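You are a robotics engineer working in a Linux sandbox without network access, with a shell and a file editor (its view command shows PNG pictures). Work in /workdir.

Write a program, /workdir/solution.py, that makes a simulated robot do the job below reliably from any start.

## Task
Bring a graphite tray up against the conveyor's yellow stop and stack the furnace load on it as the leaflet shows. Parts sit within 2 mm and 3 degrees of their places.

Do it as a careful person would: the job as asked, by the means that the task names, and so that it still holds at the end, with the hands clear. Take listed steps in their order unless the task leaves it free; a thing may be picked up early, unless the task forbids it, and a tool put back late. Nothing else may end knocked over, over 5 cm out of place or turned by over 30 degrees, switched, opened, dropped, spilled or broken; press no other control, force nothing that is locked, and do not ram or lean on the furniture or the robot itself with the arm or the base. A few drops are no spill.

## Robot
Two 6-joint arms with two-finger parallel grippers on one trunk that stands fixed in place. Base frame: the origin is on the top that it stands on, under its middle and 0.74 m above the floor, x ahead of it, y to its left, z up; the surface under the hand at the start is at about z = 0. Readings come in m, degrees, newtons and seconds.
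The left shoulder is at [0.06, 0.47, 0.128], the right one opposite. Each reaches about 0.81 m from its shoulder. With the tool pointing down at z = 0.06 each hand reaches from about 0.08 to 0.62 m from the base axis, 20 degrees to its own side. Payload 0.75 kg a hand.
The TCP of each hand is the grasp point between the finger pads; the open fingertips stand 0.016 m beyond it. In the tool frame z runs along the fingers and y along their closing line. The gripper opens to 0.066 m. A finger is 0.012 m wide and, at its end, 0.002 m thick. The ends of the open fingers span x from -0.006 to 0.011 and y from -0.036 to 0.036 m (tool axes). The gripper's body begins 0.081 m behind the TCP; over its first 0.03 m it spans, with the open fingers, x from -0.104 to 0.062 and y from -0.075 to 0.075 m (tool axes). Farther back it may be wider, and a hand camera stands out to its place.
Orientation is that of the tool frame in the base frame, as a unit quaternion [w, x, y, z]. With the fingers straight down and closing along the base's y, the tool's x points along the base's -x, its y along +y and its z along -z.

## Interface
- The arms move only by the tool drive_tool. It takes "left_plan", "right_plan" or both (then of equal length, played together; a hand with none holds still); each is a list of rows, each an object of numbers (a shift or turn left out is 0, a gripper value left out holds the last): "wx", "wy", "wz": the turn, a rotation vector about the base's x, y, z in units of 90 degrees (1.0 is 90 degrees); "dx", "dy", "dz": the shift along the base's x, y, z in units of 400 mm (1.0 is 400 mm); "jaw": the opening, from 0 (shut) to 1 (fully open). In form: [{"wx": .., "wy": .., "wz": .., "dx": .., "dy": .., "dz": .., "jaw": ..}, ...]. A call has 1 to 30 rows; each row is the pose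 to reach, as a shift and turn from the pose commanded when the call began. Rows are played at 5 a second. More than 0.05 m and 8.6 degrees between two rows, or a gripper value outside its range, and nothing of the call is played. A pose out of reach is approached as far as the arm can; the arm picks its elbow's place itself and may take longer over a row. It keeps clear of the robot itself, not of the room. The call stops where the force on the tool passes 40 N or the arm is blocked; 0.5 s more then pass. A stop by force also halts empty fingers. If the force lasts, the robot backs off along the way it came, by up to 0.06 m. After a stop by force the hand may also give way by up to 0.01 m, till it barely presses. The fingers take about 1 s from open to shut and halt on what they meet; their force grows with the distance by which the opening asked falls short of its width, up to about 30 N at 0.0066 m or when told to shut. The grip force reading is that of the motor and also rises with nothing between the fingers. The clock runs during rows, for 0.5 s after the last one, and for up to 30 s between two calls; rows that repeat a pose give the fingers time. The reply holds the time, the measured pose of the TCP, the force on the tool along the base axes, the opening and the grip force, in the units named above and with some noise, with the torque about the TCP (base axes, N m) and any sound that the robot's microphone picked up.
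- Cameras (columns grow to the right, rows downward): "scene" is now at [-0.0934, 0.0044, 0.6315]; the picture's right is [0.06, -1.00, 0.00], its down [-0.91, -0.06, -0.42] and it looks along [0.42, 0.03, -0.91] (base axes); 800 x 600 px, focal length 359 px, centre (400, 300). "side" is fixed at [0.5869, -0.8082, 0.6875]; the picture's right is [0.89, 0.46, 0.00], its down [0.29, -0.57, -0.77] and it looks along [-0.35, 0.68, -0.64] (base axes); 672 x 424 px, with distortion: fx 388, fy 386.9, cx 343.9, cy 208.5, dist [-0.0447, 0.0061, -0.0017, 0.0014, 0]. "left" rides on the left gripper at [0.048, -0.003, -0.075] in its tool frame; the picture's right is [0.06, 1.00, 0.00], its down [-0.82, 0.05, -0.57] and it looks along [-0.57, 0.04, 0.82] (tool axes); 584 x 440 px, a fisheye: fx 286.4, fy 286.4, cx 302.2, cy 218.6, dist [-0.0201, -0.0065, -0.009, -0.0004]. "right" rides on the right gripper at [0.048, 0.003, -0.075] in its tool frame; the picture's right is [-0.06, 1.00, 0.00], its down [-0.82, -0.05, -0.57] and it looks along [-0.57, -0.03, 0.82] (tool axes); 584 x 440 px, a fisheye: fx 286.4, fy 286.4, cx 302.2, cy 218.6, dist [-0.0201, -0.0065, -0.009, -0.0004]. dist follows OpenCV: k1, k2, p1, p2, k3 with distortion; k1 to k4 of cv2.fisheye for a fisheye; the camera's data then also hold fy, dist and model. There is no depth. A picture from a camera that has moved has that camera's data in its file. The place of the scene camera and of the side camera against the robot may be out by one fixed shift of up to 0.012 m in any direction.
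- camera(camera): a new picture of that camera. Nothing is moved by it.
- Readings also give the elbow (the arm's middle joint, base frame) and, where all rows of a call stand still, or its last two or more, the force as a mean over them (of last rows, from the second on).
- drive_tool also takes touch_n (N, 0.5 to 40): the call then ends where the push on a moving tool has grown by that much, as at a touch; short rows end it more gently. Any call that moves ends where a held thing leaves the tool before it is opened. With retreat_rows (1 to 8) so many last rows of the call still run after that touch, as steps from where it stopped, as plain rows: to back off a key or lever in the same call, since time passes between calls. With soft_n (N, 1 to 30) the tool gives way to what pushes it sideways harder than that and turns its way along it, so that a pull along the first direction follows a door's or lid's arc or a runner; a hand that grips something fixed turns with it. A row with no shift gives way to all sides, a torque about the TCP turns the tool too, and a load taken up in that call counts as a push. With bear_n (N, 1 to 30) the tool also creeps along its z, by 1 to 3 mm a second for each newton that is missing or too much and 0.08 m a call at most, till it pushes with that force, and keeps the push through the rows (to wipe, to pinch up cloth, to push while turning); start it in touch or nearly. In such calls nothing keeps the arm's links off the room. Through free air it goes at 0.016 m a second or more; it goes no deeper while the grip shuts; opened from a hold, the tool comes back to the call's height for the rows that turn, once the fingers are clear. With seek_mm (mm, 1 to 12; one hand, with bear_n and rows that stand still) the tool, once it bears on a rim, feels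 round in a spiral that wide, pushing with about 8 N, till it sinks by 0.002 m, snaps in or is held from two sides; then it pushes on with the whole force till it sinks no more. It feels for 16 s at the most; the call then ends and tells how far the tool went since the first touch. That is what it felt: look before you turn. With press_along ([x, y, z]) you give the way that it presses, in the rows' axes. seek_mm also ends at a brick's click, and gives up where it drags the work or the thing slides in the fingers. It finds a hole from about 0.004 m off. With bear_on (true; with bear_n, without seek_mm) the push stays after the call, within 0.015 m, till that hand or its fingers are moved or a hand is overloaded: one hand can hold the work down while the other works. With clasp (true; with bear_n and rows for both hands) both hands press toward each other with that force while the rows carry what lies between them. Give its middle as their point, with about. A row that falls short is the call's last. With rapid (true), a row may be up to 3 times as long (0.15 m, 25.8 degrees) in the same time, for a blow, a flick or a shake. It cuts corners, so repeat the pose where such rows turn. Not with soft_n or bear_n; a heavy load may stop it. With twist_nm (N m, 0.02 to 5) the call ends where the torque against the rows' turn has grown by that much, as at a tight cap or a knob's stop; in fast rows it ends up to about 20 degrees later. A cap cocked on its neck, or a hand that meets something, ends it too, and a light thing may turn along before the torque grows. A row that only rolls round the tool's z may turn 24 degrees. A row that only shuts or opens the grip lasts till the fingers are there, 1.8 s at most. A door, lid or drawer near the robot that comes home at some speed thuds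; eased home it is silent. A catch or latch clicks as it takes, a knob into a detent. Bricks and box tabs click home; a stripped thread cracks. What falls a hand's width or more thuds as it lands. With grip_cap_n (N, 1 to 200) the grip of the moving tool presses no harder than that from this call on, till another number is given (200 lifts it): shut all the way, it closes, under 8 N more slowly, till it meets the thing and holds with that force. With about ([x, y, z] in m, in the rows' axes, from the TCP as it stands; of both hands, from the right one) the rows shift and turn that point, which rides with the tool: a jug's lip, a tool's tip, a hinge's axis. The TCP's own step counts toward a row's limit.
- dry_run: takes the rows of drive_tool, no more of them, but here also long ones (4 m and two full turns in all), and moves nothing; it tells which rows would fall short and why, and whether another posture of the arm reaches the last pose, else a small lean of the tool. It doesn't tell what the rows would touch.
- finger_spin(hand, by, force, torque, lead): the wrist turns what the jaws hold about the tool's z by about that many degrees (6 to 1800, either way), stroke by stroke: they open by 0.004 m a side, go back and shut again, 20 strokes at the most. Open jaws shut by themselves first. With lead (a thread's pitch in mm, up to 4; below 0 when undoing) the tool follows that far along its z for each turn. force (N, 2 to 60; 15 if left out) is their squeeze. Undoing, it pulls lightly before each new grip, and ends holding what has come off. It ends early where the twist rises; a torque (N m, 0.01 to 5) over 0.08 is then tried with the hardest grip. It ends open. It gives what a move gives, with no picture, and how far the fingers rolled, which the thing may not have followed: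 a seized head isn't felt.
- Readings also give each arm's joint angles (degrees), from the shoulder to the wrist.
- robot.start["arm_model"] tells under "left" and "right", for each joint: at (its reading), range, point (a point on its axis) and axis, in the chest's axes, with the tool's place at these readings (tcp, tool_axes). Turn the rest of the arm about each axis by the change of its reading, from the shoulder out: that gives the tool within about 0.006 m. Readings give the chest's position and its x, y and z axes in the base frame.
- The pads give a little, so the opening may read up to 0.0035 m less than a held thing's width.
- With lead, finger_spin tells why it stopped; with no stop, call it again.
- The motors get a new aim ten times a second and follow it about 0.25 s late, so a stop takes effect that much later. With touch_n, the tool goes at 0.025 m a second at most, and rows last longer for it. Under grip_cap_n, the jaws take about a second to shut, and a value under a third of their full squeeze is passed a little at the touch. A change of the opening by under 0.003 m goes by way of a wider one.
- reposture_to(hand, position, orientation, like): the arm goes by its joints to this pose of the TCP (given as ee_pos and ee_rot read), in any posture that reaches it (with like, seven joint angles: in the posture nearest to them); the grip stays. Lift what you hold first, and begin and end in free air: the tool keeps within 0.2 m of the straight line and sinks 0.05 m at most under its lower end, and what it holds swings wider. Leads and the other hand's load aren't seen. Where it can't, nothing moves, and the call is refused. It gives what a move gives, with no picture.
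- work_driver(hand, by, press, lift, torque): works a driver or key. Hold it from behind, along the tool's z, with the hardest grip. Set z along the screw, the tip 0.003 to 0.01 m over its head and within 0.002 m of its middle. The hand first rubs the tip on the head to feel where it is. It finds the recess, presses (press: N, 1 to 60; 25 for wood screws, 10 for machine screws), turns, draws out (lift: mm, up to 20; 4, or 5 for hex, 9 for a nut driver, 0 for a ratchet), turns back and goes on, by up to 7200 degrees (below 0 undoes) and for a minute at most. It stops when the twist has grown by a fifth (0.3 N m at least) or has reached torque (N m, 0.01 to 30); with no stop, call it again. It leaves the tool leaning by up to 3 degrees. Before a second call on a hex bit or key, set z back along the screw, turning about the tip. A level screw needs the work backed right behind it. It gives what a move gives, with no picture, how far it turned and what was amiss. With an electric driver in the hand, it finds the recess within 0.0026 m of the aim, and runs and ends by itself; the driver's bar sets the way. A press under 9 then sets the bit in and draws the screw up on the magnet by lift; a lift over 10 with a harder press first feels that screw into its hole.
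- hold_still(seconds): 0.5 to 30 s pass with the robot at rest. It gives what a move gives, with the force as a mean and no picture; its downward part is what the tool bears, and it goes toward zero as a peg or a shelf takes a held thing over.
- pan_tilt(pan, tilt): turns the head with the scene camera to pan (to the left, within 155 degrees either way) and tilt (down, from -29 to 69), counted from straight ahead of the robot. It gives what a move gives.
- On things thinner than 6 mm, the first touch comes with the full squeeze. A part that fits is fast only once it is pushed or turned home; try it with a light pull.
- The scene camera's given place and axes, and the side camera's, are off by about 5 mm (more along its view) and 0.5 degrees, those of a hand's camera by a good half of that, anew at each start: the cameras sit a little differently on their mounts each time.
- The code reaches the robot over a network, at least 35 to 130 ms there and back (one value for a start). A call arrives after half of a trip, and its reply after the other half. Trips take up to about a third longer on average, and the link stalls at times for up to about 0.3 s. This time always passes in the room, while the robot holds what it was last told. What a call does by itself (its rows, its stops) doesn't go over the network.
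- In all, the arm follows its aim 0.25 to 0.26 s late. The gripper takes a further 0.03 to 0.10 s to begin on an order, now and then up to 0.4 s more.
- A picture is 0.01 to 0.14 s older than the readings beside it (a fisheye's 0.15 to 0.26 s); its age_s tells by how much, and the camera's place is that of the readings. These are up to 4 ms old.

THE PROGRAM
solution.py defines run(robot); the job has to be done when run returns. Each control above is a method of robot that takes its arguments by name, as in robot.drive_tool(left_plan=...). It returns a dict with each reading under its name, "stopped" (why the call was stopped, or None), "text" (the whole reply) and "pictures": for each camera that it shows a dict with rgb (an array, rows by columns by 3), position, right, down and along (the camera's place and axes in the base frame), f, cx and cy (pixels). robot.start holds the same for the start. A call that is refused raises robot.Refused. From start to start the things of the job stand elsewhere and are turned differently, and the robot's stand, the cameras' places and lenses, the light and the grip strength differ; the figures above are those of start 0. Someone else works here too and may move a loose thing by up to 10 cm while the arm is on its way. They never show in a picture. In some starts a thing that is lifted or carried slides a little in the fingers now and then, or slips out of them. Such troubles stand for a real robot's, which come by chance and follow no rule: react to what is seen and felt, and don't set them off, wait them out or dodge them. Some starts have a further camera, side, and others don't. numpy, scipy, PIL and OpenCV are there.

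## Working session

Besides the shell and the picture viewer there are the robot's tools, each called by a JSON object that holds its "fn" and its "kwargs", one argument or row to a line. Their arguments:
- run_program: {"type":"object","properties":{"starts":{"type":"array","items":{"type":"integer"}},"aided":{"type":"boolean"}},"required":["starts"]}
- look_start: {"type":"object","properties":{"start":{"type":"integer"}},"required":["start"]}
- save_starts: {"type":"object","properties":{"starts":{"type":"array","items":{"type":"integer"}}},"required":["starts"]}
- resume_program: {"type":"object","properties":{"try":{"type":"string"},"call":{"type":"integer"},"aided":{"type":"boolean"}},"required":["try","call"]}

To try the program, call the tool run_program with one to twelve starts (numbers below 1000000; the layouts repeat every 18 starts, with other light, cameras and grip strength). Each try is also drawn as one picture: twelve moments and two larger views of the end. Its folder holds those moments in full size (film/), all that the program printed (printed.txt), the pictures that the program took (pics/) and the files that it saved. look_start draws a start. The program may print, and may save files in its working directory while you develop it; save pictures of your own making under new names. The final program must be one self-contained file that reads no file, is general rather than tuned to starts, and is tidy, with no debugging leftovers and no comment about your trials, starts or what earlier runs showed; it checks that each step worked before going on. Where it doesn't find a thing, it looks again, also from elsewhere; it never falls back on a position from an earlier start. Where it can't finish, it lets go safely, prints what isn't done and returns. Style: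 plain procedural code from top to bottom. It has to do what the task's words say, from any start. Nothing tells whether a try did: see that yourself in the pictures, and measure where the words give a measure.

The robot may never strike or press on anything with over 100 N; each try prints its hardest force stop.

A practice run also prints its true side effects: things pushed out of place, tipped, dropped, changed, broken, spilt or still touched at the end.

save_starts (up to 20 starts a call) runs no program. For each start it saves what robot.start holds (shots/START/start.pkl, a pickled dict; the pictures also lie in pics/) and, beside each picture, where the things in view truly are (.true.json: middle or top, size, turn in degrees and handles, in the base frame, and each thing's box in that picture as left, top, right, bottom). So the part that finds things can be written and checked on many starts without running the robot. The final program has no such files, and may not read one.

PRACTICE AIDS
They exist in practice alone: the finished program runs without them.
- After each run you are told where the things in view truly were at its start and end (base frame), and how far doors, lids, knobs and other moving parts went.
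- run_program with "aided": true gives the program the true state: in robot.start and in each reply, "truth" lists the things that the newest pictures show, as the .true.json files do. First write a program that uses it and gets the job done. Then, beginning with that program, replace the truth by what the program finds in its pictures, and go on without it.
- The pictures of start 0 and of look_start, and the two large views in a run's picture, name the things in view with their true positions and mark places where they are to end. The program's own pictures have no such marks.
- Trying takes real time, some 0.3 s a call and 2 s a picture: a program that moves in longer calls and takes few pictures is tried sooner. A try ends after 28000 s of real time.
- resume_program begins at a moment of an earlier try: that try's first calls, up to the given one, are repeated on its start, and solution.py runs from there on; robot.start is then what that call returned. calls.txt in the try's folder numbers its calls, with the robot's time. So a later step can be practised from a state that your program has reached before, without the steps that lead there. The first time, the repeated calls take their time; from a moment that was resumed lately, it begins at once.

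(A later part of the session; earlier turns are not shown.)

```bash
cd /workdir; sed -n 381,700p src/c_see.py
```

```text
def tray_on_belt(w, pics, others):
    """The rough pose of a tray besides these others, as a stretch of the belt that shows no green."""
    stations = np.arange(0, BELT_END, 2 * MM)
    green, seen = np.zeros(len(stations)), np.zeros(len(stations))
    for pic in pics:
        spots = carry(w.conveyor, grid(np.linspace(-0.06, 0.06, 13), stations, [BELT_TOP + 3 * MM]))
        classes = look_up(pic.classes, pixels_of(pic, spots), UNSEEN)
        weight = (classes != UNSEEN) * ((pic.pose[2, 3] - BELT_TOP) / norm(spots - pic.pose[:3, 3], axis=1)) ** 6
        green += (weight * (classes == GREEN)).reshape(13, -1).sum(0)
        seen += weight.reshape(13, -1).sum(0)
    green, known = green / (seen + 1e-9), seen > 0.3
    centres = stations[(stations > TRAY_Y - 4 * MM) & (stations < BELT_END - TRAY_Y)]
    off = np.abs(stations - centres[:, None])
    on, beside = (off < TRAY_Y) & known, (off > TRAY_Y) & (off < TRAY_Y + 14 * MM) & known
    scores = ((beside * green).sum(1) - (on * green).sum(1)) / 14 - (on.sum(1) < 90)
    for tray in others:
        scores[np.abs(centres - along_belt(w, tray.pose)) < 2 * TRAY_Y - 6 * MM] = -1
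    return w.conveyor @ frame((0, centres[np.argmax(scores)], BELT_TOP + TRAY_THICK)) if scores.max() > 0.1 else None


def find_trays(w, pics):
    for index in range(len(w.trays), 2):
        pose = tray_on_belt(w, pics, w.trays)
        if pose is not None:
            w.trays.append(Record(kind="tray", index=index, pose=pose, held=False))
            doubt_tray(w, w.trays[-1], 4 * MM, DEG)


def find_card(w, pics):
    """Locates the leaflet as a rectangle that is brighter in red than what is around it."""
    slant = np.hypot(1, CARD_LEAN)
    outline = rectangle(0, CARD_TOP * slant, -CARD_HALF, CARD_HALF, 0, (14, 20))
    outward = np.cross(outline[:, 3:6] - outline[:, :3], (0, 0, 1))
    outward /= norm(outward, axis=1, keepdims=True)
    plane = spin(1, -np.arctan2(1, CARD_LEAN))
    strips = [np.vstack([carry(plane, middles(outline) + side * width * outward) for width in (0.005, 0.015, 0.035)]) for side in (-1, 1)]
    reds = [np.where((pic.classes == UNSEEN) | covered(pic, pic.pose, placed(w.conveyor, conveyor_solids()), 2 * MM),
                     np.nan, np.log(pic.soft[..., 0] + 10)) for pic in pics]
    guess = w.conveyor @ frame((RAIL_OUT + 0.08, 0.19, 0))

    def contrast(trials):
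        total = 0
        for pic, red in zip(pics, reds):
            inner, outer = (look_up(red, pixels_of(pic, carry(guess @ planar(trials), strip)), np.nan) for strip in strips)
            total = total + np.nansum(np.clip(inner - outer, -0.5, 0.8), -1)
        return total

    found = search(contrast, np.diag([0.04, 0.06, 8 * DEG]) ** 2, 10)
    if contrast(found) > 30:
        w.card = guess @ planar(found)
    return contrast(found) > 30


def calibrate(w, arm, views):
    """Looks at the conveyor from several sides, then fits all those pictures afresh with what they taught."""
    before, conveyor, doubt, trays = dict(vars(arm)), w.conveyor, w.doubt.copy(), list(w.trays)
    for _ in range(3):
        pics = [look_at(w, [arm], carry(w.conveyor, (0, along, BELT_TOP + 0.02)), span, turn * DEG, tilt * DEG)
                for along, span, turn, tilt in views]
        pics = sorted(filter(None, pics), key=lambda pic: pic.fitted)
        for _ in range(2):
            find_trays(w, [pic for pic in pics if pic.fitted])
            renew_doubt(w, 18 * arm.index, arm_doubt())
            for pic in pics:
                fit_scene(w, pic)
        if sum(pic.fitted for pic in pics) >= len(views) - 1:
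            return pics
        arm.offsets, arm.base, arm.mount = before["offsets"], before["base"], before["mount"]
        w.conveyor, w.doubt, w.trays = conveyor, doubt.copy(), list(trays)
        views = [(along + 0.02, span + 0.03, -turn, tilt - 7) for along, span, turn, tilt in views]
    raise Setback(f"the {arm.name} arm could not be calibrated")


# ---------------------------------------------------------------- finding the things

def fit_thing(w, pic, kind, pose, sigmas, but=None):
    """Fits a part or a tray from a first guess, within these errors of its shift and of its turn.
    Gives its pose, the share of its edges that are in sight, and how well those match."""
    spread, state = np.diag(np.square(sigmas)), np.zeros(6)
    solids = [solid for solid in obstacles(w, but, *load_of(w, but)) if distance([pose[:3, 3]], [solid])[0] < 0.12]
    back, span = inv(pic.pose), norm(pose[:3, 3] - pic.pose[:3, 3])
    wide = np.clip(max(sigmas[:2]) / span * pic.lens["f"], 1.3, 5)

    def poses_at(state):
        return [back @ frame(state[:3]) @ pose @ frame(turn=state[3:])]

    for scales in ([wide, (wide + 1.3) / 2, 1.3], [1.3, 0.9]):
        here = pic.pose @ poses_at(state)[0]
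        if kind == "tray":
            body = edges = tray_in_sight(w, pic, pic.pose, but, here, solids)
        else:
            edges = part_edges(kind, carry(inv(here), pic.pose[:3, 3]))
            body = in_sight(pic, pic.pose, here, edges, solids)
        state, _, matched, shown = track(pic, [body], poses_at, state, spread, scales)
    return Record(kind=kind, pose=pic.pose @ poses_at(state)[0], sight=len(body) / max(1, len(edges)), span=span,
                  match=matched[0] / (shown[0] + 1e-9), evidence=matched[0] - 0.5 * shown[0])


def part_sigmas(shift, lift, lean):
    return [shift, shift, lift, lean, lean, 1e-5]


def refind_tray(w, tray):
    """Looks for a tray that has been moved along the belt, or has fallen onto what lay below it."""
    along, others = along_belt(w, tray.pose), [other for other in w.trays if other is not tray]
    last, flat = tray.pose, BELT_TOP + TRAY_THICK
    put_tray(w, tray, raised(last, -1))
    pics = [look_at(w, w.arms[:1], carry(w.conveyor, (0, along + shift, flat)), 0.26, RANDOM.uniform(25, 55) * DEG) for shift in (-0.1, 0.06, 0)]
    pics = list(filter(None, pics))
    guesses = [pose for pose in [tray_on_belt(w, pics, others), last] if pose is not None]
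    guesses += [w.conveyor @ frame((0, along + shift, flat + (front + rear) / 2), ((rear - front) / (2 * TRAY_Y), 0, 0))
                for front, rear, shift in product(*[MM * np.array([0, 40, 20])] * 2, MM * np.array([0, 12, -12, 24, -24, 36, 48, 60]))]
    best = Record(match=0, evidence=0, pose=last)
    for guess in guesses if pics else []:
        for _ in range(2):
            fit = fit_thing(w, pics[-1], "tray", guess, [4 * MM, 6 * MM, 5 * MM, 3 * DEG, 2 * DEG, 2 * DEG], tray)
            best, guess = max(best, fit, key=lambda f: f.evidence), fit.pose
        if best.match > 0.75:
            break
    put_tray(w, tray, best.pose)
    if best.match < 0.55:
        raise Setback("a tray was not found")
    doubt_tray(w, tray, 2 * MM, DEG, 2 * MM, DEG)
    if abs(best.pose[2, 3] - flat) < 2.5 * MM and lean_of(best.pose) < 2 * DEG:
        put_tray(w, tray, frame(np.r_[best.pose[:2, 3], flat], turn_of(best.pose) * (0, 0, 1)))
        doubt_tray(w, tray, 2 * MM, DEG)
    for pic in pics[::-1]:
        fit_scene(w, pic)


def grounds(w):
    """What a loose part can rest on: the table, the belt and the trays, each with its height."""
    trays = [Record(solid=thing_solids(tray)[0], height=tray.pose[2, 3], tray=tray) for tray in w.trays if not tray.held]
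    return [Record(solid=box(-1, 1, -1, 1, -1, 0), height=0, tray=None, colour=BLUE),
            Record(solid=placed(w.conveyor, conveyor_solids())[3], height=BELT_TOP, tray=None, colour=GREEN)] + trays


def pale_areas(pic, area, colour):
    """The pixels of an area of this colour that are paler than round about."""
    red, green, blue = np.moveaxis(cv2.GaussianBlur(pic.soft, (0, 0), 0.8), -1, 0)
    depth = ((blue if colour == BLUE else green) - red) / (red + green + blue + 30)
    small, weight = depth[2::4, 2::4], (area & (depth > 0.04))[2::4, 2::4].astype(np.float32)
    around = 0.04
    for _ in range(3):
        plain = weight * (small > around - 0.025)
        around = (cv2.GaussianBlur(plain * small, (0, 0), 12) + 1e-4 * small.max()) / (cv2.GaussianBlur(plain, (0, 0), 12) + 1e-4)
    return depth < cv2.resize(around, depth.shape[::-1]) - 0.05


def disc(radius):
    return cv2.getStructuringElement(cv2.MORPH_ELLIPSE, (2 * int(radius) + 1,) * 2)


def busy_areas(pic, area, tray):
    """The pixels of a tray among edges that are not its own. Its sheen makes brightness useless."""
    light = np.log(cv2.GaussianBlur(pic.soft.sum(2), (0, 0), 0.8) + 30)
    edges = (cv2.morphologyEx(light, cv2.MORPH_GRADIENT, np.ones((3, 3))) > 0.14) * cv2.erode(area.astype(np.uint8), disc(3))
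    pose = pic.trays.get(tray.index, tray.pose)
    own = tray_edges(carry(inv(pose), pic.pose[:3, 3]), True)
    pieces = pixels_of(pic, carry(pose, own[own[:, 7] > 0, :6].reshape(-1, 3))).reshape(-1, 2, 2)
    cv2.polylines(edges, list(np.round(pieces).astype(np.int32)), False, 0, 5)
    per_mm = pic.lens["f"] * MM / max(0.12, pic.pose[2, 3] - pose[2, 3])
    return cv2.morphologyEx(cv2.morphologyEx(edges, cv2.MORPH_CLOSE, disc(9 * per_mm)), cv2.MORPH_OPEN, disc(3 * per_mm)) > 0


def stands_out(pic, area, ground):
    """For each pixel of a ground's area: +1 where something seems to lie on it, else -1."""
    marked = busy_areas(pic, area, ground.tray) if ground.tray else pale_areas(pic, area, ground.colour)
    return (area * (2 * marked - 1)).astype(np.float32)


def at_height(pic, pixels, height):
    directions = rays(pic, pixels) @ pic.pose[:3, :3].T
    return pic.pose[:3, 3] + directions * ((height - pic.pose[2, 3]) / np.minimum(directions[..., 2], -0.05))[..., None]


def match_outline(pic, evidence, kind, pose):
    """Slides a part's outline over the evidence; gives the best score and its pose."""
    centre = carry(pose, half_way(kind))
    per_mm = pic.lens["f"] * MM / norm(centre - pic.pose[:3, 3])
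    half, reach = int(30 * per_mm), int(20 * per_mm)
    corner = np.round(pixels_of(pic, centre)).astype(int) - half
    outline = np.zeros((2 * half + 1, 2 * half + 1), np.uint8)
    for radius, bottom, top in SHAPES[kind].steps:
        corners = pixels_of(pic, carry(pose, np.vstack([hoop(radius, z, 24) for z in (bottom, top)]))) - corner
        cv2.fillConvexPoly(outline, cv2.convexHull(np.round(corners * 8).astype(np.int32)), 1, shift=3)
    halo = cv2.dilate(outline, disc(5 * per_mm)) - outline
    template = (outline / outline.sum() - halo / halo.sum()).astype(np.float32) / 2
    size = 2 * (half + reach) + 1
    window = cv2.warpAffine(evidence, np.c_[np.eye(2), reach - corner], (size, size))
    _, score, _, at = cv2.minMaxLoc(cv2.matchTemplate(window, template, cv2.TM_CCORR))
    moved = at_height(pic, pixels_of(pic, centre) + at - reach, centre[2])
    return score, frame(moved - centre) @ pose


def identify(w, pic, evidence, spot, lacking, last):
    """The part that best explains a patch at this spot, or None. The kinds that are lacking are
    favoured, and so is the part that was last seen here; those alone may have fallen over or
    strayed onto the conveyor."""
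    guesses = [(last.kind, last.pose)] if last else []
    for kind, shape in SHAPES.items():
        was_here = last is not None and last.kind == kind
        may_have_fallen = w.begun and (kind in lacking or was_here and fallen(last))
        for lean in [0] + (shape.falls if may_have_fallen else []) if spot[2] < MM or was_here or kind in lacking else []:
            outlines = [match_outline(pic, evidence, kind, frame(spot) @ resting(kind, heading, lean))
                        for heading in np.arange(18 if 0 < lean < np.pi else 1) * 20 * DEG]
            guesses += [(kind, pose) for outline, pose in sorted(outlines, key=lambda found: -found[0])[:4] if outline > 0.25]
    fits, uneven, solids = [], spot[2] > BELT_TOP + MM, obstacles(w)
    for kind, pose in guesses:
        sigmas = part_sigmas(2 * MM, 1.5 * MM if uneven else MM, (8 if abs(pose[2, 2]) < 0.7 else 4 if uneven else 0.2) * DEG)
        fit = fit_thing(w, pic, kind, pose, sigmas)
        as_before = last is not None and last.kind == kind and fit.pose[:3, 2] @ last.pose[:3, 2] > 0.9
        fit.score = fit.match + max(0.3 * as_before, match_outline(pic, evidence, kind, fit.pose)[0])
        fit.score -= 0.1 * fallen(fit) + 0.1 * (kind not in lacking and not as_before)
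        if fit.sight > 0.5 and fit.match > 0.5 and fit.score > (0.9 if as_before else 1.1) and distance([centre_of(fit)], solids)[0] > 4 * MM:
            fits.append(fit)
    return max(fits, key=lambda fit: fit.score, default=None)


def open_view(w, pic, points):
    """Which points the picture shows well enough to find a part there."""
    reach = points - pic.pose[:3, 3]
    good = (norm(reach, axis=1) < 0.4) & (-reach[:, 2] > 0.6 * norm(reach, axis=1))
    for corner in hoop(15 * MM, 0, 4):
        good &= look_up(pic.classes, pixels_of(pic, points + corner), UNSEEN) != UNSEEN
    good[good] = ~hidden(pic.pose[:3, 3], points[good], room_solids(w) + [thing_solids(tray)[0] for tray in w.trays])
    return good


def patches(w, pic, evidence, height):
    """The spots at this height where something of a part's size stands out."""
    steps = np.arange(-110, 111) * 3 * MM
    spots = grid(pic.pose[0, 3] + steps, pic.pose[1, 3] + steps, [height + 0.01])
    plan = look_up(evidence, pixels_of(pic, spots), 0).reshape(len(steps), -1).astype(np.float32)
    blob = cv2.GaussianBlur(plan, (0, 0), 3) - cv2.GaussianBlur(plan, (0, 0), 9)
    peaks = np.flatnonzero((blob > 0.3) & (blob == cv2.dilate(blob, np.ones((9, 9)))) & (cv2.GaussianBlur(plan, (0, 0), 3) > -0.2))
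    peaks = peaks[open_view(w, pic, spots[peaks])]
    return list(spots[peaks[np.argsort(-blob.ravel()[peaks])]] - (0, 0, 0.01))


def loose_parts(w):
    return [part for part in w.parts if not part.held and not part.place]


def lacking_kinds(w):
    return [kind for kind, shape in SHAPES.items() if sum(part.kind == kind for part in w.parts) < shape.count]


def forget(w, part):
    w.parts = [other for other in w.parts if other is not part]
    w.last_seen = centre_of(part)


def note_parts(w, pic):
    """Brings the list of loose parts up to date with what the picture shows."""
    loose, eye, last_seen = loose_parts(w), pic.pose[:3, 3], w.last_seen
    centres = np.array([centre_of(part) for part in loose]).reshape(-1, 3)
    doubted = [part for part, shown, centre in zip(loose, open_view(w, pic, centres), centres)
               if shown and norm(centre - eye) < max(0.25, part.span)]
    lacking = lacking_kinds(w)
    astray = w.begun and (lacking or any(centre_of(part)[2] > BELT_TOP for part in doubted))
    for part in doubted:
        forget(w, part)
    surfaces = grounds(w)[:None if astray else 1]
    which = cast(eye, pic.rays @ pic.pose[:3, :3].T, [ground.solid for ground in surfaces] + obstacles(w), 1.5 * MM)[1]
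    for index, ground in enumerate(surfaces):
        evidence = stands_out(pic, spread_out(pic, which == index) & (pic.classes != UNSEEN), ground)
        known = [(np.r_[centre_of(part)[:2], ground.height], part) for part in doubted if 0 < centre_of(part)[2] - ground.height < 30 * MM]
        for spot, last in known + [(spot, None) for spot in patches(w, pic, evidence, ground.height)]:
            if any(norm(centre_of(part) - spot - (0, 0, 0.01)) < 20 * MM for part in w.parts):
                continue
            fit = identify(w, pic, evidence, spot, lacking, last)
            if fit is None or any(norm(centre_of(part) - centre_of(fit)) < 19 * MM for part in w.parts):
                continue
            same = [part for part in doubted if norm(centre_of(part) - centre_of(fit)) < 12 * MM]
            part = same[0] if same else Record(span=np.inf, held=False, place=None, moves=0, failures=0)
            if fit.span < 1.3 * part.span or norm(centre_of(part) - centre_of(fit)) > 4 * MM:
                part.kind, part.pose, part.span = fit.kind, fit.pose, fit.span
            w.parts.append(part)
            doubted = [other for other in doubted if other is not part]
    w.last_seen = centre_of(doubted[0]) if doubted else last_seen


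def seek_parts(w, enough, radius=1.0):
    """Looks outward from where a part was last seen, until enough is found or all has been seen."""
    cells = grid(np.arange(-0.02, 0.68, 0.02), np.arange(-0.56, 0.59, 0.02), [0.01])
    for ground in sorted(grounds(w), key=lambda ground: ground.height) if w.begun else []:
        over = distance(cells * (1, 1, 0) + (0, 0, ground.height - 5 * MM), [ground.solid]) < 0
        cells[over, 2] = ground.height + 0.01
    reach = np.min([norm(cells[:, :2] - arm.shoulder[:2], axis=1) for arm in w.arms], 0)
    centre = w.last_seen
    cells = cells[(reach < 0.69) & (distance(cells, room_solids(w)) > 8 * MM) & (norm(cells[:, :2] - centre[:2], axis=1) < radius)]
    while len(cells) and not enough():
        worth = np.exp(-norm(cells[:, :2] - centre[:2], axis=1) / 0.15)
        target = np.argmax((norm(cells[:, None] - cells, axis=2) < 0.1) @ worth)
        pic = look_at(w, w.arms, cells[target], RANDOM.uniform(0.22, 0.28) if w.begun else 0.28, RANDOM.uniform(-30, 30) * DEG)
        done = norm(cells - cells[target], axis=1) < (0.03 if pic else 0.06)
        if pic:
            note_parts(w, pic)
            done |= open_view(w, pic, cells)
        cells = cells[~done]
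    return enough()
```

```bash
cd /workdir; sed -n 1,360p src/d_job.py
```

```text
# ---------------------------------------------------------------- choosing grips

def cheapest(arm, poses, costs, points, solids, limit=np.inf):
    """Which of these tool poses costs least, with its strain and any tight squeeze on the way in."""
    ways = poses[:, None] @ frame(np.outer((0, 0.2, 0.55, 1), (0, 0, -HOVER)))
    costs = costs + strain(arm, joints_for(arm, ways[:, [0, -1]])).max(1)
    solids = [solid for solid in solids if distance(poses[::50, :3, 3], [solid]).min() < 0.2] + [box(-1, 1, -1, 1, -1, -2 * MM)]
    order, found = np.argsort(costs), None
    for batch in np.split(order, np.arange(8, len(order), 48)):
        if costs[batch[0]] >= limit:
            break
        room = clearance(ways[batch], points, solids).min(1)
        total = np.where(room > 0.8 * MM, costs[batch] + (np.maximum(0, 6 * MM - room) / (2 * MM)) ** 2, np.inf)
        if total.min() < limit:
            limit, found = total.min(), batch[np.argmin(total)]
    return (np.inf, None) if found is None else (limit, poses[found])


def gripping(kind, heading, tilt, roll=0.0, shift=0.0):
    """The tool's pose in a grip on a part that stands at the origin."""
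    return raised(pointing(heading, tilt, roll), SHAPES[kind].tips) @ frame(np.multiply.outer(shift, (1, 0, 0)) - (TIP_X, 0, TIP_Z))


def upright_grips(part, tilt_costs):
    """Tool poses, their costs and the width to span, given what each tilt costs afterwards."""
    heading, tilt, roll, shift = grid(np.arange(24) * 15 * DEG, np.arange(len(TILTS)), (-10 * DEG, 0, 10 * DEG), (-2 * MM, 0, 2 * MM)).T
    tilt, axis = tilt.astype(int), carry(part.pose, (0, 0, SHAPES[part.kind].tips))
    poses = frame(axis - (0, 0, SHAPES[part.kind].tips)) @ gripping(part.kind, heading, TILTS[tilt], roll, shift)
    costs = tilt_costs[tilt] + np.abs(TILTS[tilt]) / (20 * DEG) + np.abs(roll) / (5 * DEG) + np.abs(shift) / (2 * MM)
    return [(poses, costs, SHAPES[part.kind].width)]


def fallen_grips(part):
    """Grips across a fallen part, the better the more they lean toward its top, so that it can be
    stood up; and grips on its ends, with which it can only be moved."""
    shape, axis = SHAPES[part.kind], part.pose[:3, 2]
    facing_top, on_head = np.arctan2(axis[1], axis[0]), axis[2] < -0.7
    inward = frame((-TIP_X, 0, 5 * MM - TIP_Z))
    heading, tilt, roll = grid(np.arange(0, 360, 15 if on_head else 180), np.arange(-45, 46, 5), (-15, 0, 15)).T * DEG
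    across = frame(carry(part.pose, (0, 0, 3 * MM if on_head else shape.waist))) @ pointing(facing_top + heading, tilt, roll) @ inward
    grips = [(across, np.arccos(-across[:, :3, 2] @ axis) / (5 * DEG) - 9 + np.abs(roll) / (3 * DEG), 2 * shape.steps[0, 0])]
    if not on_head:
        heading, tilt = grid((-90, 90), np.arange(-40, 41, 5)).T * DEG
        ends = frame(centre_of(part)) @ pointing(facing_top + heading, tilt) @ inward
        grips.append((ends, 15 + np.abs(tilt) / (20 * DEG), shape.steps[-1, 2] + 4 * MM))
    return grips


def plan_grip(w, arm, part, tilt_costs, limit=np.inf):
    """The best grip on a part: its cost, the tool's pose and the opening."""
    best = (np.inf, None, None)
    for poses, costs, width in fallen_grips(part) if fallen(part) else upright_grips(part, tilt_costs):
        for opening in width + MM * np.array([16, 11, 7]):
            cost, pose = cheapest(arm, poses, costs, hand_points(opening), obstacles(w), min(limit, best[0]))
            if pose is not None:
                best = cost, pose, opening
    return best


def plan_release(w, arm, grip, width, target, costs=0):
    """The cost of the best tool pose in which to set a part down on the target, and that pose."""
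    poses = target @ spin(2, np.arange(48) * 7.5 * DEG) @ inv(grip)
    return cheapest(arm, poses, costs, hand_points(width + 14 * MM), obstacles(w))


def release_costs(w, arm, kind, target):
    return np.array([plan_release(w, arm, inv(gripping(kind, 0.0, tilt)), SHAPES[kind].width, target)[0] for tilt in TILTS])


def best_grip(w, parts, tilt_costs=(0 * TILTS, 0 * TILTS), per_move=3):
    """The cheapest of all grips on these parts by either arm: its cost, the arm and the part."""
    best = (np.inf, None, None)
    choices = [(2 * part.failures + per_move * part.moves + 0.5 * arm.parked, arm, part) for arm in w.arms for part in parts]
    for weight, arm, part in sorted(choices, key=lambda c: c[0] + 5 * norm(c[2].pose[:3, 3] - c[1].shoulder)):
        if norm(part.pose[:3, 3] - arm.shoulder) < 0.75:
            cost = weight + plan_grip(w, arm, part, tilt_costs[arm.index], best[0] - weight)[0]
            if cost < best[0]:
                best = cost, arm, part
    return best


def plan_aside(w, arm, taker):
    """The tool's pose with the held part on a clear spot of the table where the taker can fetch it:
    so that the part ends upright if that can be done, else on its side, else as it was picked up."""
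    part, grip = arm.holds, arm.grip
    spots = grid(np.arange(0.07, 0.5, 0.01), np.arange(-0.45, 0.3, 0.01), [0])
    room = distance(spots + (0, 0, 0.01), obstacles(w))
    reach = np.array([norm(spots[:, :2] - other.shoulder[:2], axis=1) for other in (arm, taker)])
    costs = np.maximum(0, (0.1 if arm.righting else 0.06) - room) / 0.01 + np.maximum(0, np.abs(reach - 0.38) - 0.1).sum(0) / 0.03
    costs += norm(spots[:, :2] - part.pose[:2, 3], axis=1)
    squared = grip @ spin(2, np.arctan2(-grip[1, 0], grip[1, 1]))
    leans = [lean for lean in DEG * np.arange(0, 41, 10) if lean < SHAPES[part.kind].rights] + [90 * DEG, 110 * DEG, 125 * DEG]
    stances = [squared @ inv(resting(part.kind, 0.0, sign * lean)) for lean in leans for sign in (1, -1)]
    for stance in [stance for stance in stances if stance[2, 2] < -0.6 and abs(grip[1, 2]) < 0.5] + [arm.stance]:
        whims = RANDOM.uniform(0, 2 * arm.righting, 48)
        options = [(costs[i], *plan_release(w, arm, stance, arm.opening + MM, frame(spots[i]), whims)) for i in np.argsort(costs)[:150:10]]
        _, cost, pose = min(options, key=lambda option: option[0] + option[1])
        if cost < 8 or (stance is arm.stance and pose is not None):
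            return pose
    raise Setback("there is no free spot on the table")


# ---------------------------------------------------------------- picking up and setting down

def backed_off(pose, by=HOVER):
    return pose @ frame((0, 0, -by))


def descend(w, arm, pose, part=None):
    """Comes in to this pose along the tool's axis, once a last look has shown the part still there."""
    start = backed_off(pose, 0.7 * HOVER)
    settle(w, arm, joints_for(arm, start), MM, 2, pose[:3, 2])
    if part and part.failures < 3:
        fit = fit_thing(w, photo(w, arm), part.kind, part.pose, part_sigmas(2 * MM, MM, 3 * DEG), part)
        if fit.sight > 0.3 and (fit.match < 0.4 or norm(centre_of(fit) - centre_of(part)) > 5 * MM):
            raise Setback(f"the {part.kind} has been moved")
    drive(w, arm, straight(arm, start, backed_off(pose, 2 * MM), 5 * MM))
    miss = tool_at(arm)[:3, 3] - pose[:3, 3]
    if norm(np.cross(miss, pose[:3, 2])) > 5 * MM or miss[2] > 9 * MM:
        raise Setback(f"the {arm.name} hand did not get to its grip")
    if miss[2] > 1.5 * MM:
        dip(w, arm, miss[2] - 0.5 * MM)


def close_on(w, arm, thing, narrowest, widest):
    """Shuts the jaws, which bring the thing between them into line, and checks what they hold.
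    Notes its pose in the tool's frame (`grip`) and that of the ground below it (`stance`)."""
    opening = arm.opening
    set_jaws(w, arm, 0)
    if not narrowest < arm.opening < widest:
        set_jaws(w, arm, opening)
        raise Setback(f"the {arm.name} hand missed the {thing.kind}")
    grip, pivot = inv(tool_at(arm)) @ thing.pose, frame((TIP_X, 0, TIP_Z))
    if abs(grip[1, 2]) < 0.5:
        grip = pivot @ frame(turn=np.cross(grip[:3, 2], (0, -grip[1, 2], 0))) @ inv(pivot) @ grip
        grip[1, 3] = 0
    lowest = carry(thing.pose, thing_points(thing.kind))[:, 2].min()
    arm.stance, arm.righting = inv(tool_at(arm)) @ frame(np.r_[thing.pose[:2, 3], lowest]), fallen(thing)
    arm.holds, arm.grip, arm.grasp, thing.held = thing, grip, grip, True


def let_go(w, arm, play=15.5 * MM):
    thing, arm.holds, arm.grip = arm.holds, None, None
    thing.held = False
    set_jaws(w, arm, arm.opening + play)


def withdraw(w, arm):
    """Draws the hand straight back, edging away from anything that it or its load would graze."""
    here, points, solids = tool_at(arm), moving_points(arm, arm.opening), obstacles(w)
    sides = frame(np.vstack([(0, 0, 0), hoop(4 * MM, 2 * MM, 8)])[:9 if arm.holds else 1]) @ here
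    if arm.holds and arm.righting:
        sides = raised(sides, 8 * MM)
    room = clearance(sides[:, None] @ frame(np.outer((0.2, 0.5, 0.75, 1), (0, 0, -HOVER))), points, solids).min(1)
    side = sides[np.argmax(np.minimum(room, 4 * MM))]
    drive(w, arm, np.vstack([straight(arm, here, side), straight(arm, side, backed_off(side))]))


def measure_grip(w, arm, pic):
    """Finds from a picture how the held part sits in the fingers, if it can be made out. A picture
    is least sure of distance, so the height at which it was gripped counts too, unless it has slid."""
    part, tool = arm.holds, tool_at(arm)
    sigmas = part_sigmas(2.5 * MM, 2.5 * MM, 4 * DEG)
    fit = fit_thing(w, pic, part.kind, part.pose, sigmas)
    if fit.match < 0.62:
        pads = tool @ frame((TIP_X, 0, TIP_Z - 4 * MM))
        slides = [pads @ frame((x * MM, 0, z * MM), (0, turn * DEG, 0)) @ inv(pads)
                  for x, z, turn in product((-5, 0, 5), (0, 5), (-14, 0, 14))]
        fit = max([fit] + [fit_thing(w, pic, part.kind, slide @ part.pose, sigmas) for slide in slides], key=lambda f: f.evidence)
    if fit.match < 0.5:
        return False
    middle = (0, 0, SHAPES[part.kind].tips + 4 * MM)
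    sight = carry(fit.pose, middle) - pic.pose[:3, 3]
    rise = (carry(fit.pose, middle) - carry(tool @ arm.grasp, middle)) @ fit.pose[:3, 2]
    if abs(rise) > 2.2 * MM:
        arm.grasp, rise = inv(tool) @ fit.pose, 0
    part.pose = frame(SHAPES[part.kind].looms * tool[:3, 2] - 0.5 * rise * sight / (sight @ fit.pose[:3, 2])) @ fit.pose
    arm.grip = inv(tool) @ part.pose
    return True


def pick(w, arm, part, tilt_costs=0 * TILTS):
    """Picks a part up after a close look, for it may have been moved. Which way a fallen one points
    shows only from straight above."""
    kind, was_fallen, before = part.kind, fallen(part), None
    part.failures += 1
    for looks in range(5):
        _, pose, opening = plan_grip(w, arm, part, tilt_costs)
        if pose is None:
            raise Setback(f"there is no grip on the {kind}")
        move = inv(tool_at(arm)) @ backed_off(pose)
        if looks and norm(move[:3, 3]) < 20 * MM and norm(turn_of(move)) < 8 * DEG and norm(centre_of(part) - before) < 5 * MM:
            break
        before = centre_of(part)
        if was_fallen and not looks:
            pic = look_at(w, [arm], centre_of(part), 0.16, RANDOM.uniform(-45, 45) * DEG)
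            if pic:
                note_parts(w, pic)
        else:
            go(w, arm, joints_for(arm, backed_off(pose)), None if looks else FULL_OPENING)
            learn_bias(arm, joints_for(arm, backed_off(pose)), 0.6)
            if not was_fallen:
                note_parts(w, photo(w, arm))
        if part.kind != kind or fallen(part) != was_fallen or not any(part is other for other in w.parts):
            raise Setback(f"the {kind} is no longer where it was")
    else:
        go(w, arm, joints_for(arm, backed_off(pose)))
    set_jaws(w, arm, opening)
    descend(w, arm, pose, part)
    width = SHAPES[kind].width
    close_on(w, arm, part, *((10 * MM, opening - 4 * MM) if was_fallen else (width - 5 * MM, width + 2 * MM)))
    if part.place:
        part.place.part, part.place = None, None
    withdraw(w, arm)
    if not was_fallen and not measure_grip(w, arm, photo(w, arm)):
        raise Setback(f"the {kind} cannot be made out in the fingers")
    part.failures -= 1


def lower_onto(w, arm, target, gap, tolerance):
    """Lines the held thing up this far above its target and lowers it. Gives how high it stays."""
    goal = joints_for(arm, raised(target, gap) @ inv(arm.grip))
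    settle(w, arm, dipped(arm, goal, -5 * MM), tolerance, 8)
    dip(w, arm, arm.holds.pose[2, 3] - target[2, 3] + 4 * MM)
    return arm.holds.pose[2, 3] - target[2, 3]


def carry_over(w, arm, pose):
    goal = joints_for(arm, raised(pose, 35 * MM))
    go(w, arm, goal)
    learn_bias(arm, goal, 0.6)


def put_aside(w, arm, taker):
    """Sets the held part down on the table. One that had fallen is looked at again afterwards."""
    part, pose = arm.holds, plan_aside(w, arm, taker)
    target = pose @ arm.grip
    carry_over(w, arm, pose)
    if not arm.righting:
        measure_grip(w, arm, photo(w, arm))
    lower_onto(w, arm, target, 3 * MM * arm.righting, 2 * MM)
    relax(w, arm)
    let_go(w, arm)
    part.pose, part.span, part.moves = frame(np.r_[part.pose[:2, 3], 0]), 0.3, part.moves + 1
    withdraw(w, arm)
    if arm.righting:
        forget(w, part)
        count = len(w.parts)
        seek_parts(w, lambda: len(w.parts) > count, 0.15)


def move_aside(w, parts, taker=None):
    """Moves whichever of these parts is easiest to grip to a clear spot, if any can be gripped."""
    _, arm, part = best_grip(w, parts)
    if arm:
        pick(w, arm, part)
        put_aside(w, arm, taker or w.arms[1])
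    return arm is not None


def make_room(w):
    """Moves the parts that the finished stack would put out of reach."""
    stack = placed(w.conveyor, [box(-TRAY_X, TRAY_X, 0, 2 * TRAY_Y, 0, STACK_TOP)])
    bare = Record(**{**vars(w), "parts": [], "reserved": stack})
    for _ in range(8):
        near = [part for part in loose_parts(w) if part.kind != "ring" and distance([part.pose[:3, 3]], stack)[0] < 0.11]
        if not move_aside(w, [part for part in near if fallen(part) or best_grip(bare, [part], per_move=0)[0] > 5 + 2 * part.failures]):
            return


# ---------------------------------------------------------------- loading a tray

def places_on(tray, kind):
    """`part` is the part at a place, and `done` tells whether it is taken to sit right."""
    return [Record(kind=kind, tray=tray, seat=frame(xy + (-RECESS,)), part=None, done=False, failures=0, reseatings=0)
            for xy in (SEATS if kind == "post" else POCKETS)]


def seat(w, arm, place):
    """Sets the held part into its pocket or seat. If it lands on the rim it stays high, or turns in
    the fingers so that it leans away from that side; then it is lifted and tried again."""
    part, tray, shape = arm.holds, place.tray, SHAPES[place.kind]
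    turn, nudge = np.eye(4), np.zeros(3)
    for tries in range(5):
        same_way = bool(tries) * (24 - np.abs(np.arange(48) - 24))
        pose = plan_release(w, arm, arm.grip, shape.width, tray.pose @ place.seat @ turn, same_way)[1]
        if pose is None:
            raise Setback(f"the {part.kind} cannot be set down as it is held")
        turn = inv(tray.pose @ place.seat) @ pose @ arm.grip
        carry_over(w, arm, pose)
        doubt_tray(w, tray, 0.7 * MM, 0.2 * DEG)
        pic = photo(w, arm)
        if not measure_grip(w, arm, pic):
            raise Setback(f"the {part.kind} cannot be made out in the fingers")
        if tray.index not in pic.trays and not place.failures:
            place.failures, w.lost_tray = 1, tray
            raise Setback("the tray cannot be made out")
        height = lower_onto(w, arm, frame(nudge) @ tray_in(w, pic, tray) @ place.seat @ turn, RECESS, 0.35 * MM)
        measure_grip(w, arm, photo(w, arm))
        lean = part.pose[:3, 2] - tray.pose[:3, 2]
        if height + shape.steps[0, 0] * norm(lean) < RECESS * (0.5 + 0.05 * tries * (1 + place.failures)):
            break
        if height > 2 * RECESS or tries == 4:
            place.failures, w.lost_tray = place.failures + 1, tray
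            raise Setback(f"the {part.kind} does not go into its place")
        if norm(lean) > 3 * DEG:
            nudge += 0.8 * MM * lean / norm(lean)
        shift_tool(w, arm, (0, 0, 20 * MM))
    relax(w, arm)
    let_go(w, arm)
    part.place, place.part, place.done = place, part, True
    withdraw(w, arm)
    if sight_place(w, photo(w, arm), place).match < 0.55:
        inspect(w, [place])


def sight_place(w, pic, place):
    """Fits the part at a place. Its lean there is told truly only by a slanting view from near by."""
    target = tray_in(w, pic, place.tray) @ place.seat
    fit = fit_thing(w, pic, place.kind, target, part_sigmas(1.5 * MM, 1.5 * MM, 4 * DEG), place.part)
    slant = np.arccos(carry(inv(target), pic.pose[:3, 3])[2] / fit.span)
    fit.lean, fit.clear = lean_of(inv(target) @ fit.pose), fit.sight > 0.7 and fit.span < 0.22
    fit.telling = fit.clear and fit.match > 0.55 and 28 * DEG < slant < 50 * DEG
    return fit


def inspect(w, places):
    """Looks at the parts at these places; one that has not gone in leans on the rim. Marks those
    places as not done where the part is askew or has gone."""
    pics = []
    for place in places:
        limit = (2.8 + 0.3 * place.reseatings) * DEG
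        fits = [sight_place(w, pic, place) for pic in pics]
        for turn in (0, 50, -50, 100, -100, 25, -25, None):
            leans = [fit.lean for fit in fits if fit.telling]
            misses = sum(fit.clear and fit.match < 0.55 for fit in fits) - 2 * sum(fit.clear and fit.match > 0.55 for fit in fits)
            if min(leans, default=np.inf) < limit or len(leans) > 2 or misses > 2 or turn is None:
                break
            doubt_tray(w, place.tray, 0.7 * MM, 0.2 * DEG)
            pic = look_at(w, w.arms, centre_of(place.part), 0.17, turn * DEG, 10 * DEG)
            if pic:
                pics.append(pic)
                fits.append(sight_place(w, pic, place))
        if misses > 1 and not any(place.tray.index in pic.trays for pic in pics[-3:]):
            w.lost_tray = place.tray
            raise Setback("the tray cannot be made out")
        if misses > 1:
            forget(w, place.part)
            place.part, place.done = None, False
            seek_parts(w, lambda: not lacking_kinds(w), 0.2)
        elif len(leans) > 1 and min(leans) > limit and np.median(leans) > limit + 0.8 * DEG:
            place.done, place.reseatings = False, place.reseatings + 1


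def fill(w, place):
    """Takes a part to the place, or else does what has to come first: clears the conveyor of strays,
    finds a part, stands it up, hands it on to the other arm, or moves its neighbours."""
    if move_aside(w, [part for part in loose_parts(w) if centre_of(part)[2] > BELT_TOP]):
        return
    parts = [place.part] if place.part else [part for part in loose_parts(w) if part.kind == place.kind]
```

```bash
cd /workdir; sed -n 361,700p src/d_job.py
```

```text
    if not parts:
        for part in loose_parts(w):
            part.span = np.inf
        if not seek_parts(w, lambda: any(part.kind == place.kind for part in loose_parts(w))):
            raise Setback(f"a {place.kind} is missing")
        return
    upright = [part for part in parts if not fallen(part)]
    costs = [release_costs(w, arm, place.kind, place.tray.pose @ place.seat) for arm in w.arms]
    taker = min(w.arms, key=lambda arm: costs[arm.index].min())
    direct, arm, part = best_grip(w, upright, costs, per_move=0)
    if direct < best_grip(w, upright)[0] + costs[taker.index].min() + 3:
        pick(w, arm, part, costs[arm.index])
        seat(w, arm, place)
    elif np.isinf(costs[taker.index].min()):
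        raise Setback(f"the place of a {place.kind} cannot be reached")
    elif not move_aside(w, upright, taker) and not move_aside(w, parts, taker):
        if not move_aside(w, [other for other in loose_parts(w) if any(norm(centre_of(other) - centre_of(part)) < 0.1 for part in parts)]):
            for part in [] if place.part else parts:
                forget(w, part)
            raise Setback(f"no {place.kind} can be gripped")


def load(w, places):
    """Fills the places in their order, and ends with a look that finds them all right."""
    for _ in range(4):
        for place in places:
            for _ in range(8):
                if not place.done:
                    fill(w, place)
            if not place.done:
                raise Setback(f"a {place.kind} could not be placed")
        inspect(w, places)
        if all(place.done for place in places):
            return
    raise Setback("the parts do not stay in their places")


# ---------------------------------------------------------------- the trays
# The left hand carries them. It sees little past its load, so the right hand's camera guides it.

def on_belt(along):
    """A tray's place in the middle of the belt, in the conveyor's frame."""
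    return frame((0, along, BELT_TOP + TRAY_THICK))


def tray_error(target, tray):
    """How far the tray's worst corner is from its place: across the belt, along it, and in height."""
    corners = np.c_[SEATS, np.zeros(4)]
    return np.abs(carry(inv(target) @ tray.pose, corners) - corners).max(0)


def stand_watch(w, along, height):
    """Sets the right hand where it sees the stop and is out of the left hand's way."""
    right = w.arms[1]
    goal = joints_for(right, w.conveyor @ frame((0, along, height)) @ pointing(-90 * DEG, -42 * DEG))
    if np.abs(right.joints - goal).max() > 3 * DEG:
        go(w, right, goal, FULL_OPENING)


def sight_tray(w, tray, place):
    """Measures the tray from the watching hand. Gives where a place on the conveyor lies against it."""
    pic = photo(w, w.arms[1])
    if tray.index not in pic.trays:
        w.lost_tray = None if tray.held else tray
        raise Setback("the tray cannot be made out")
    return tray.pose @ inv(pic.trays[tray.index]) @ pic.conveyor @ place


def take_tray(w, tray):
    """Grips a tray across the middle of its handle, after a last look at whether it is still there."""
    left, grip = w.arms[0], raised(pointing(-90 * DEG, 0.0), 6 * MM) @ frame((-TIP_X, 0, -TIP_Z))
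    for _ in range(3):
        stand_watch(w, -0.065, 0.155)
        photo(w, w.arms[1])
        travel(w, left, joints_for(left, backed_off(tray.pose @ grip)), FULL_OPENING)
        doubt_tray(w, tray, 3 * MM, DEG, MM, 0.5 * DEG)
        pic = photo(w, left)
        if tray.index in pic.trays:
            break
        refind_tray(w, tray)
    else:
        raise Setback("the tray cannot be made out")
    set_jaws(w, left, 2 * HANDLE_X + 18 * MM)
    w.lost_tray = tray
    descend(w, left, pic.trays[tray.index] @ grip)
    doubt_tray(w, tray, 1.5 * MM, 0.5 * DEG)
    if tray.index not in photo(w, left).trays:
        raise Setback("the tray is no longer where it was")
    left.unloaded = left.bias
    close_on(w, left, tray, 2 * HANDLE_X - 4 * MM, 2 * HANDLE_X + 3 * MM)
    w.lost_tray = None
    guide(w, raised(tray.pose, 18 * MM), 4 * MM)


def guide(w, pose, stride=8 * MM):
    """Takes the held tray straight to this pose, learning how far its weight bends the arm."""
    left = w.arms[0]
    goal = joints_for(left, pose @ inv(left.grip))
    drive(w, left, np.vstack([straight(left, tool_at(left), tool_at(left, goal), stride), goal]))
    learn_bias(left, goal, 0.7)


def carry_tray(w, tray, place, height):
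    """Brings the held tray, level and clear of all below it, to at least this height above a place."""
    target = w.conveyor @ place
    level = max(carry(tray.pose, thing_points("tray"))[:, 2].max() + 22 * MM, target[2, 3] + height)
    guide(w, frame(np.r_[tray.pose[:2, 3], level], turn_of(target)), 4 * MM)
    guide(w, frame(np.r_[target[:2, 3], level], turn_of(target)))


def release_tray(w, tray):
    left = w.arms[0]
    relax(w, left)
    let_go(w, left, 24 * MM)
    left.bias = left.unloaded
    withdraw(w, left)
    doubt_tray(w, tray, 2 * MM, DEG, 2 * MM, DEG)
    for arm in w.arms[::-1]:
        photo(w, arm)


def set_on_belt(w, tray):
    """Sets the held tray down: the lower one just short of the stop, the upper one at the far end."""
    place = on_belt(TRAY_Y + 7 * MM if tray is w.lower else BELT_END - TRAY_Y - 25 * MM)
    carry_tray(w, tray, place, 22 * MM)
    guide(w, raised(w.conveyor @ place, 22 * MM), 4 * MM)
    pic = photo(w, w.arms[1])
    lower_onto(w, w.arms[0], (pic.conveyor if tray.index in pic.trays else w.conveyor) @ place, 5 * MM, 0.6 * MM)
    release_tray(w, tray)


def push_tray(w, tray, way):
    """Pushes the tray by its handle with the shut fingertips, step by step: across the belt to its
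    middle, or along it until it stands still under a firm push."""
    left, direction = w.arms[0], w.conveyor[:3, :3] @ way
    contact = carry(tray.pose, -way * (HANDLE_X + 6 * MM, HANDLE_Y + 6 * MM, 0) + (0, 0, 9 * MM))
    pose = frame(contact) @ pointing(np.arctan2(direction[1], direction[0]), 20 * DEG) @ frame((2.4 * MM, 0, -TIP_Z))
    if np.isinf(strain(left, joints_for(left, pose))):
        raise Setback("the tray cannot be pushed")
    travel(w, left, joints_for(left, backed_off(pose)), 0)
    descend(w, left, pose)
    step, remaining = 5 * MM, np.inf
    for _ in range(40):
        drive(w, left, straight(left, pose, frame(step * direction) @ pose, 2.5 * MM))
        pose, before = frame(step * direction) @ pose, remaining
        force = -direction @ left.reading["left_ft_force"]
        doubt_tray(w, tray, max(step, 2 * MM), 0.7 * DEG)
        remaining = -(inv(sight_tray(w, tray, on_belt(TRAY_Y))) @ tray.pose)[:3, 3] @ way
        blocked = force > (15 if before - remaining < 0.4 * MM else 24) or (pose - tool_at(left))[:3, 3] @ direction > 20 * MM
        if blocked or way[0] and remaining < 0.5 * MM:
            break
        step = np.clip(remaining, (1 if way[0] else 2.5) * MM, 8 * MM)
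    here = tool_at(left)
    drive(w, left, straight(left, here, frame(-6 * MM * direction) @ here, 3 * MM))
    withdraw(w, left)


def square_up(w):
    """Makes the lower tray lie in the middle of the belt and against the stop."""
    tray = w.lower
    stand_watch(w, -0.005, 0.165)
    for pushes in range(6):
        doubt_tray(w, tray, 2 * MM, 0.7 * DEG)
        across, gap = (inv(sight_tray(w, tray, on_belt(TRAY_Y))) @ tray.pose)[:2, 3]
        if abs(across) > (1.3 + 0.2 * pushes) * MM and gap < 10 * MM:
            push_tray(w, tray, np.array([-np.sign(across), 0, 0]))
        elif gap > (0.7 + 0.25 * pushes) * MM:
            push_tray(w, tray, np.array([0, -1, 0]))
        else:
            return
    raise Setback("the tray does not lie against the stop")


def bring_to_stop(w):
    error = tray_error(w.conveyor @ on_belt(TRAY_Y), w.lower)
    if error[1] > 15 * MM or error[2] > 3 * MM:
        take_tray(w, w.lower)
        set_on_belt(w, w.lower)
    square_up(w)


def stack_tray(w):
    """Lowers the upper tray onto the posts, so that their pins come up through its corner holes."""
    tray, place = w.upper, inv(w.conveyor) @ raised(w.lower.pose, STOREY)
    take_tray(w, tray)
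    carry_tray(w, tray, place, 32 * MM)
    for _ in range(4):
        guide(w, raised(sight_tray(w, tray, place), 20 * MM), 4 * MM)
        lower_onto(w, w.arms[0], sight_tray(w, tray, place), PIN, 0.6 * MM)
        if tray_error(sight_tray(w, tray, place), tray)[2] < 2.5 * MM:
            break
    release_tray(w, tray)
    if not is_stacked(w):
        raise Setback("the upper tray does not sit on the posts")


def is_stacked(w):
    return (tray_error(raised(w.lower.pose, STOREY), w.upper) < (4 * MM, 4 * MM, 3 * MM)).all()


# ---------------------------------------------------------------- the job

def new_world(robot):
    start = robot.start
    w = Record(robot=robot, arms=[new_arm(start, "left", 0), new_arm(start, "right", 1)], trays=[], parts=[], reserved=[],
               conveyor=frame((0, 0, -1)), card=frame((0, 0, -1)), doubt=np.eye(51) * 1e-10,
               begun=False, upset=False, setbacks=0, last_seen=None, lost_tray=None)
    mast = hull(np.vstack([hoop(0.035, 0, 8) + end for end in ((0, 0, 0.1), (-0.12, 0, 0.6))]))
    w.fixtures = [box(LIMIT_AHEAD, 2, -2, 2, 0, 2), box(-2, 2, LIMIT_LEFT, 2, 0.06, 2), drum(0.055, 0, 0.06), drum(0.042, 0, 0.14), mast]
    for arm in w.arms:
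        w.fixtures += placed(frame(arm.shoulder * (1, 1, 0)), [drum(0.105, 0, 0.02), drum(0.075, 0, 0.18)])
        renew_doubt(w, 18 * arm.index, arm_doubt())
    return w


def get_bearings(w):
    """Finds the conveyor, the trays and the leaflet, and calibrates both arms."""
    left, right = w.arms
    for arm in w.arms:
        park(w, arm)
    w.trays = []
    find_conveyor(w)
    pics = calibrate(w, left, [(0.04, 0.28, 0, -7), (0.06, 0.21, 50, -7), (0.08, 0.21, -40, 7), (0.3, 0.24, 30, -22), (0.5, 0.24, -60, -15)])
    pics += calibrate(w, right, [(0.04, 0.28, 0, -7), (0.06, 0.21, -50, -7), (0.08, 0.21, 40, 7), (0.0, 0.19, 90, -15)])
    for arm in (right, left):
        pics.append(look_at(w, [arm], carry(w.card, (0.03, 0, 0.1)), 0.3, -heading_to(arm, w.card[:3, 3]), 22 * DEG))
        if find_card(w, [pic for pic in pics if pic and pic.fitted]):
            break
    if len(w.trays) < 2:
        raise Setback("the two trays were not found")
    w.lower, w.upper = sorted(w.trays, key=lambda tray: norm(tray.pose[:2, 3] - w.conveyor[:2, 3]))


def survey(w):
    w.last_seen = carry(w.conveyor, (0, -0.1, 0))
    seek_parts(w, lambda: not lacking_kinds(w))
    w.begun = True


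def build_storey(w, places):
    """Loads the lower tray and sets the upper one on it. That goes back to the belt if it lies askew."""
    if is_stacked(w):
        return
    if tray_error(w.conveyor @ on_belt(along_belt(w, w.upper.pose)), w.upper)[2] > 5 * MM:
        take_tray(w, w.upper)
        set_on_belt(w, w.upper)
    load(w, places)
    make_room(w)
    square_up(w)
    stack_tray(w)


def recover(w):
    """After a setback: empties the hands, draws them clear, and looks for whatever has gone astray."""
    for arm in w.arms:
        thing = arm.holds
        if has_slipped(arm):
            arm.holds, thing.held = None, False
            if thing.kind == "tray":
                w.lost_tray, arm.bias = thing, arm.unloaded
            else:
                forget(w, thing)
        elif thing and thing.kind == "tray":
            set_on_belt(w, thing)
        if clearance(tool_at(arm), moving_points(arm, arm.opening), obstacles(w) + [loose_parts_layer()]) < 10 * MM:
            withdraw(w, arm)
        if arm.holds:
            put_aside(w, arm, w.arms[1])
    if w.lost_tray:
        refind_tray(w, w.lost_tray)
        w.lost_tray = None
    if w.begun:
        seek_parts(w, lambda: not lacking_kinds(w), 0.2)


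def attempt(w, step, *arguments):
    """Does a step, and after a setback recovers and does what is left of it."""
    while True:
        try:
            if w.upset:
                recover(w)
                w.upset = False
            return step(w, *arguments)
        except (Setback, w.robot.Refused) as setback:
            print(f"Setback: {setback}.")
            w.upset, w.setbacks = True, w.setbacks + 1
            if w.setbacks > MOST_SETBACKS:
                raise Setback(setback) from None


def clear_hands(w):
    """Sets down whatever is still held and parks both arms."""
    for arm in w.arms:
        for _ in range(3):
            try:
                if has_slipped(arm):
                    let_go(w, arm)
                elif arm.holds and arm.holds.kind == "tray":
                    set_on_belt(w, arm.holds)
                elif arm.holds:
                    put_aside(w, arm, arm)
                park(w, arm)
                break
            except (Setback, w.robot.Refused) as setback:
                print(f"Setback: {setback}.")


def run(robot):
    w = new_world(robot)
    to_do = ["bringing a tray to the stop", "loading the rings", "setting the posts and the second tray", "loading the bushes"]
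    try:
        attempt(w, get_bearings)
        attempt(w, survey)
        attempt(w, make_room)
        attempt(w, bring_to_stop)
        to_do.pop(0)
        rings = places_on(w.lower, "ring")
        attempt(w, load, rings)
        to_do.pop(0)
        attempt(w, build_storey, rings + places_on(w.lower, "post"))
        to_do.pop(0)
        attempt(w, load, places_on(w.upper, "bush"))
        to_do.pop(0)
    except Setback as setback:
        print(f"Giving up: {setback}.")
    clear_hands(w)
    print("Not done: " + "; ".join(to_do) + "." if to_do else "The load is stacked against the stop.")
```

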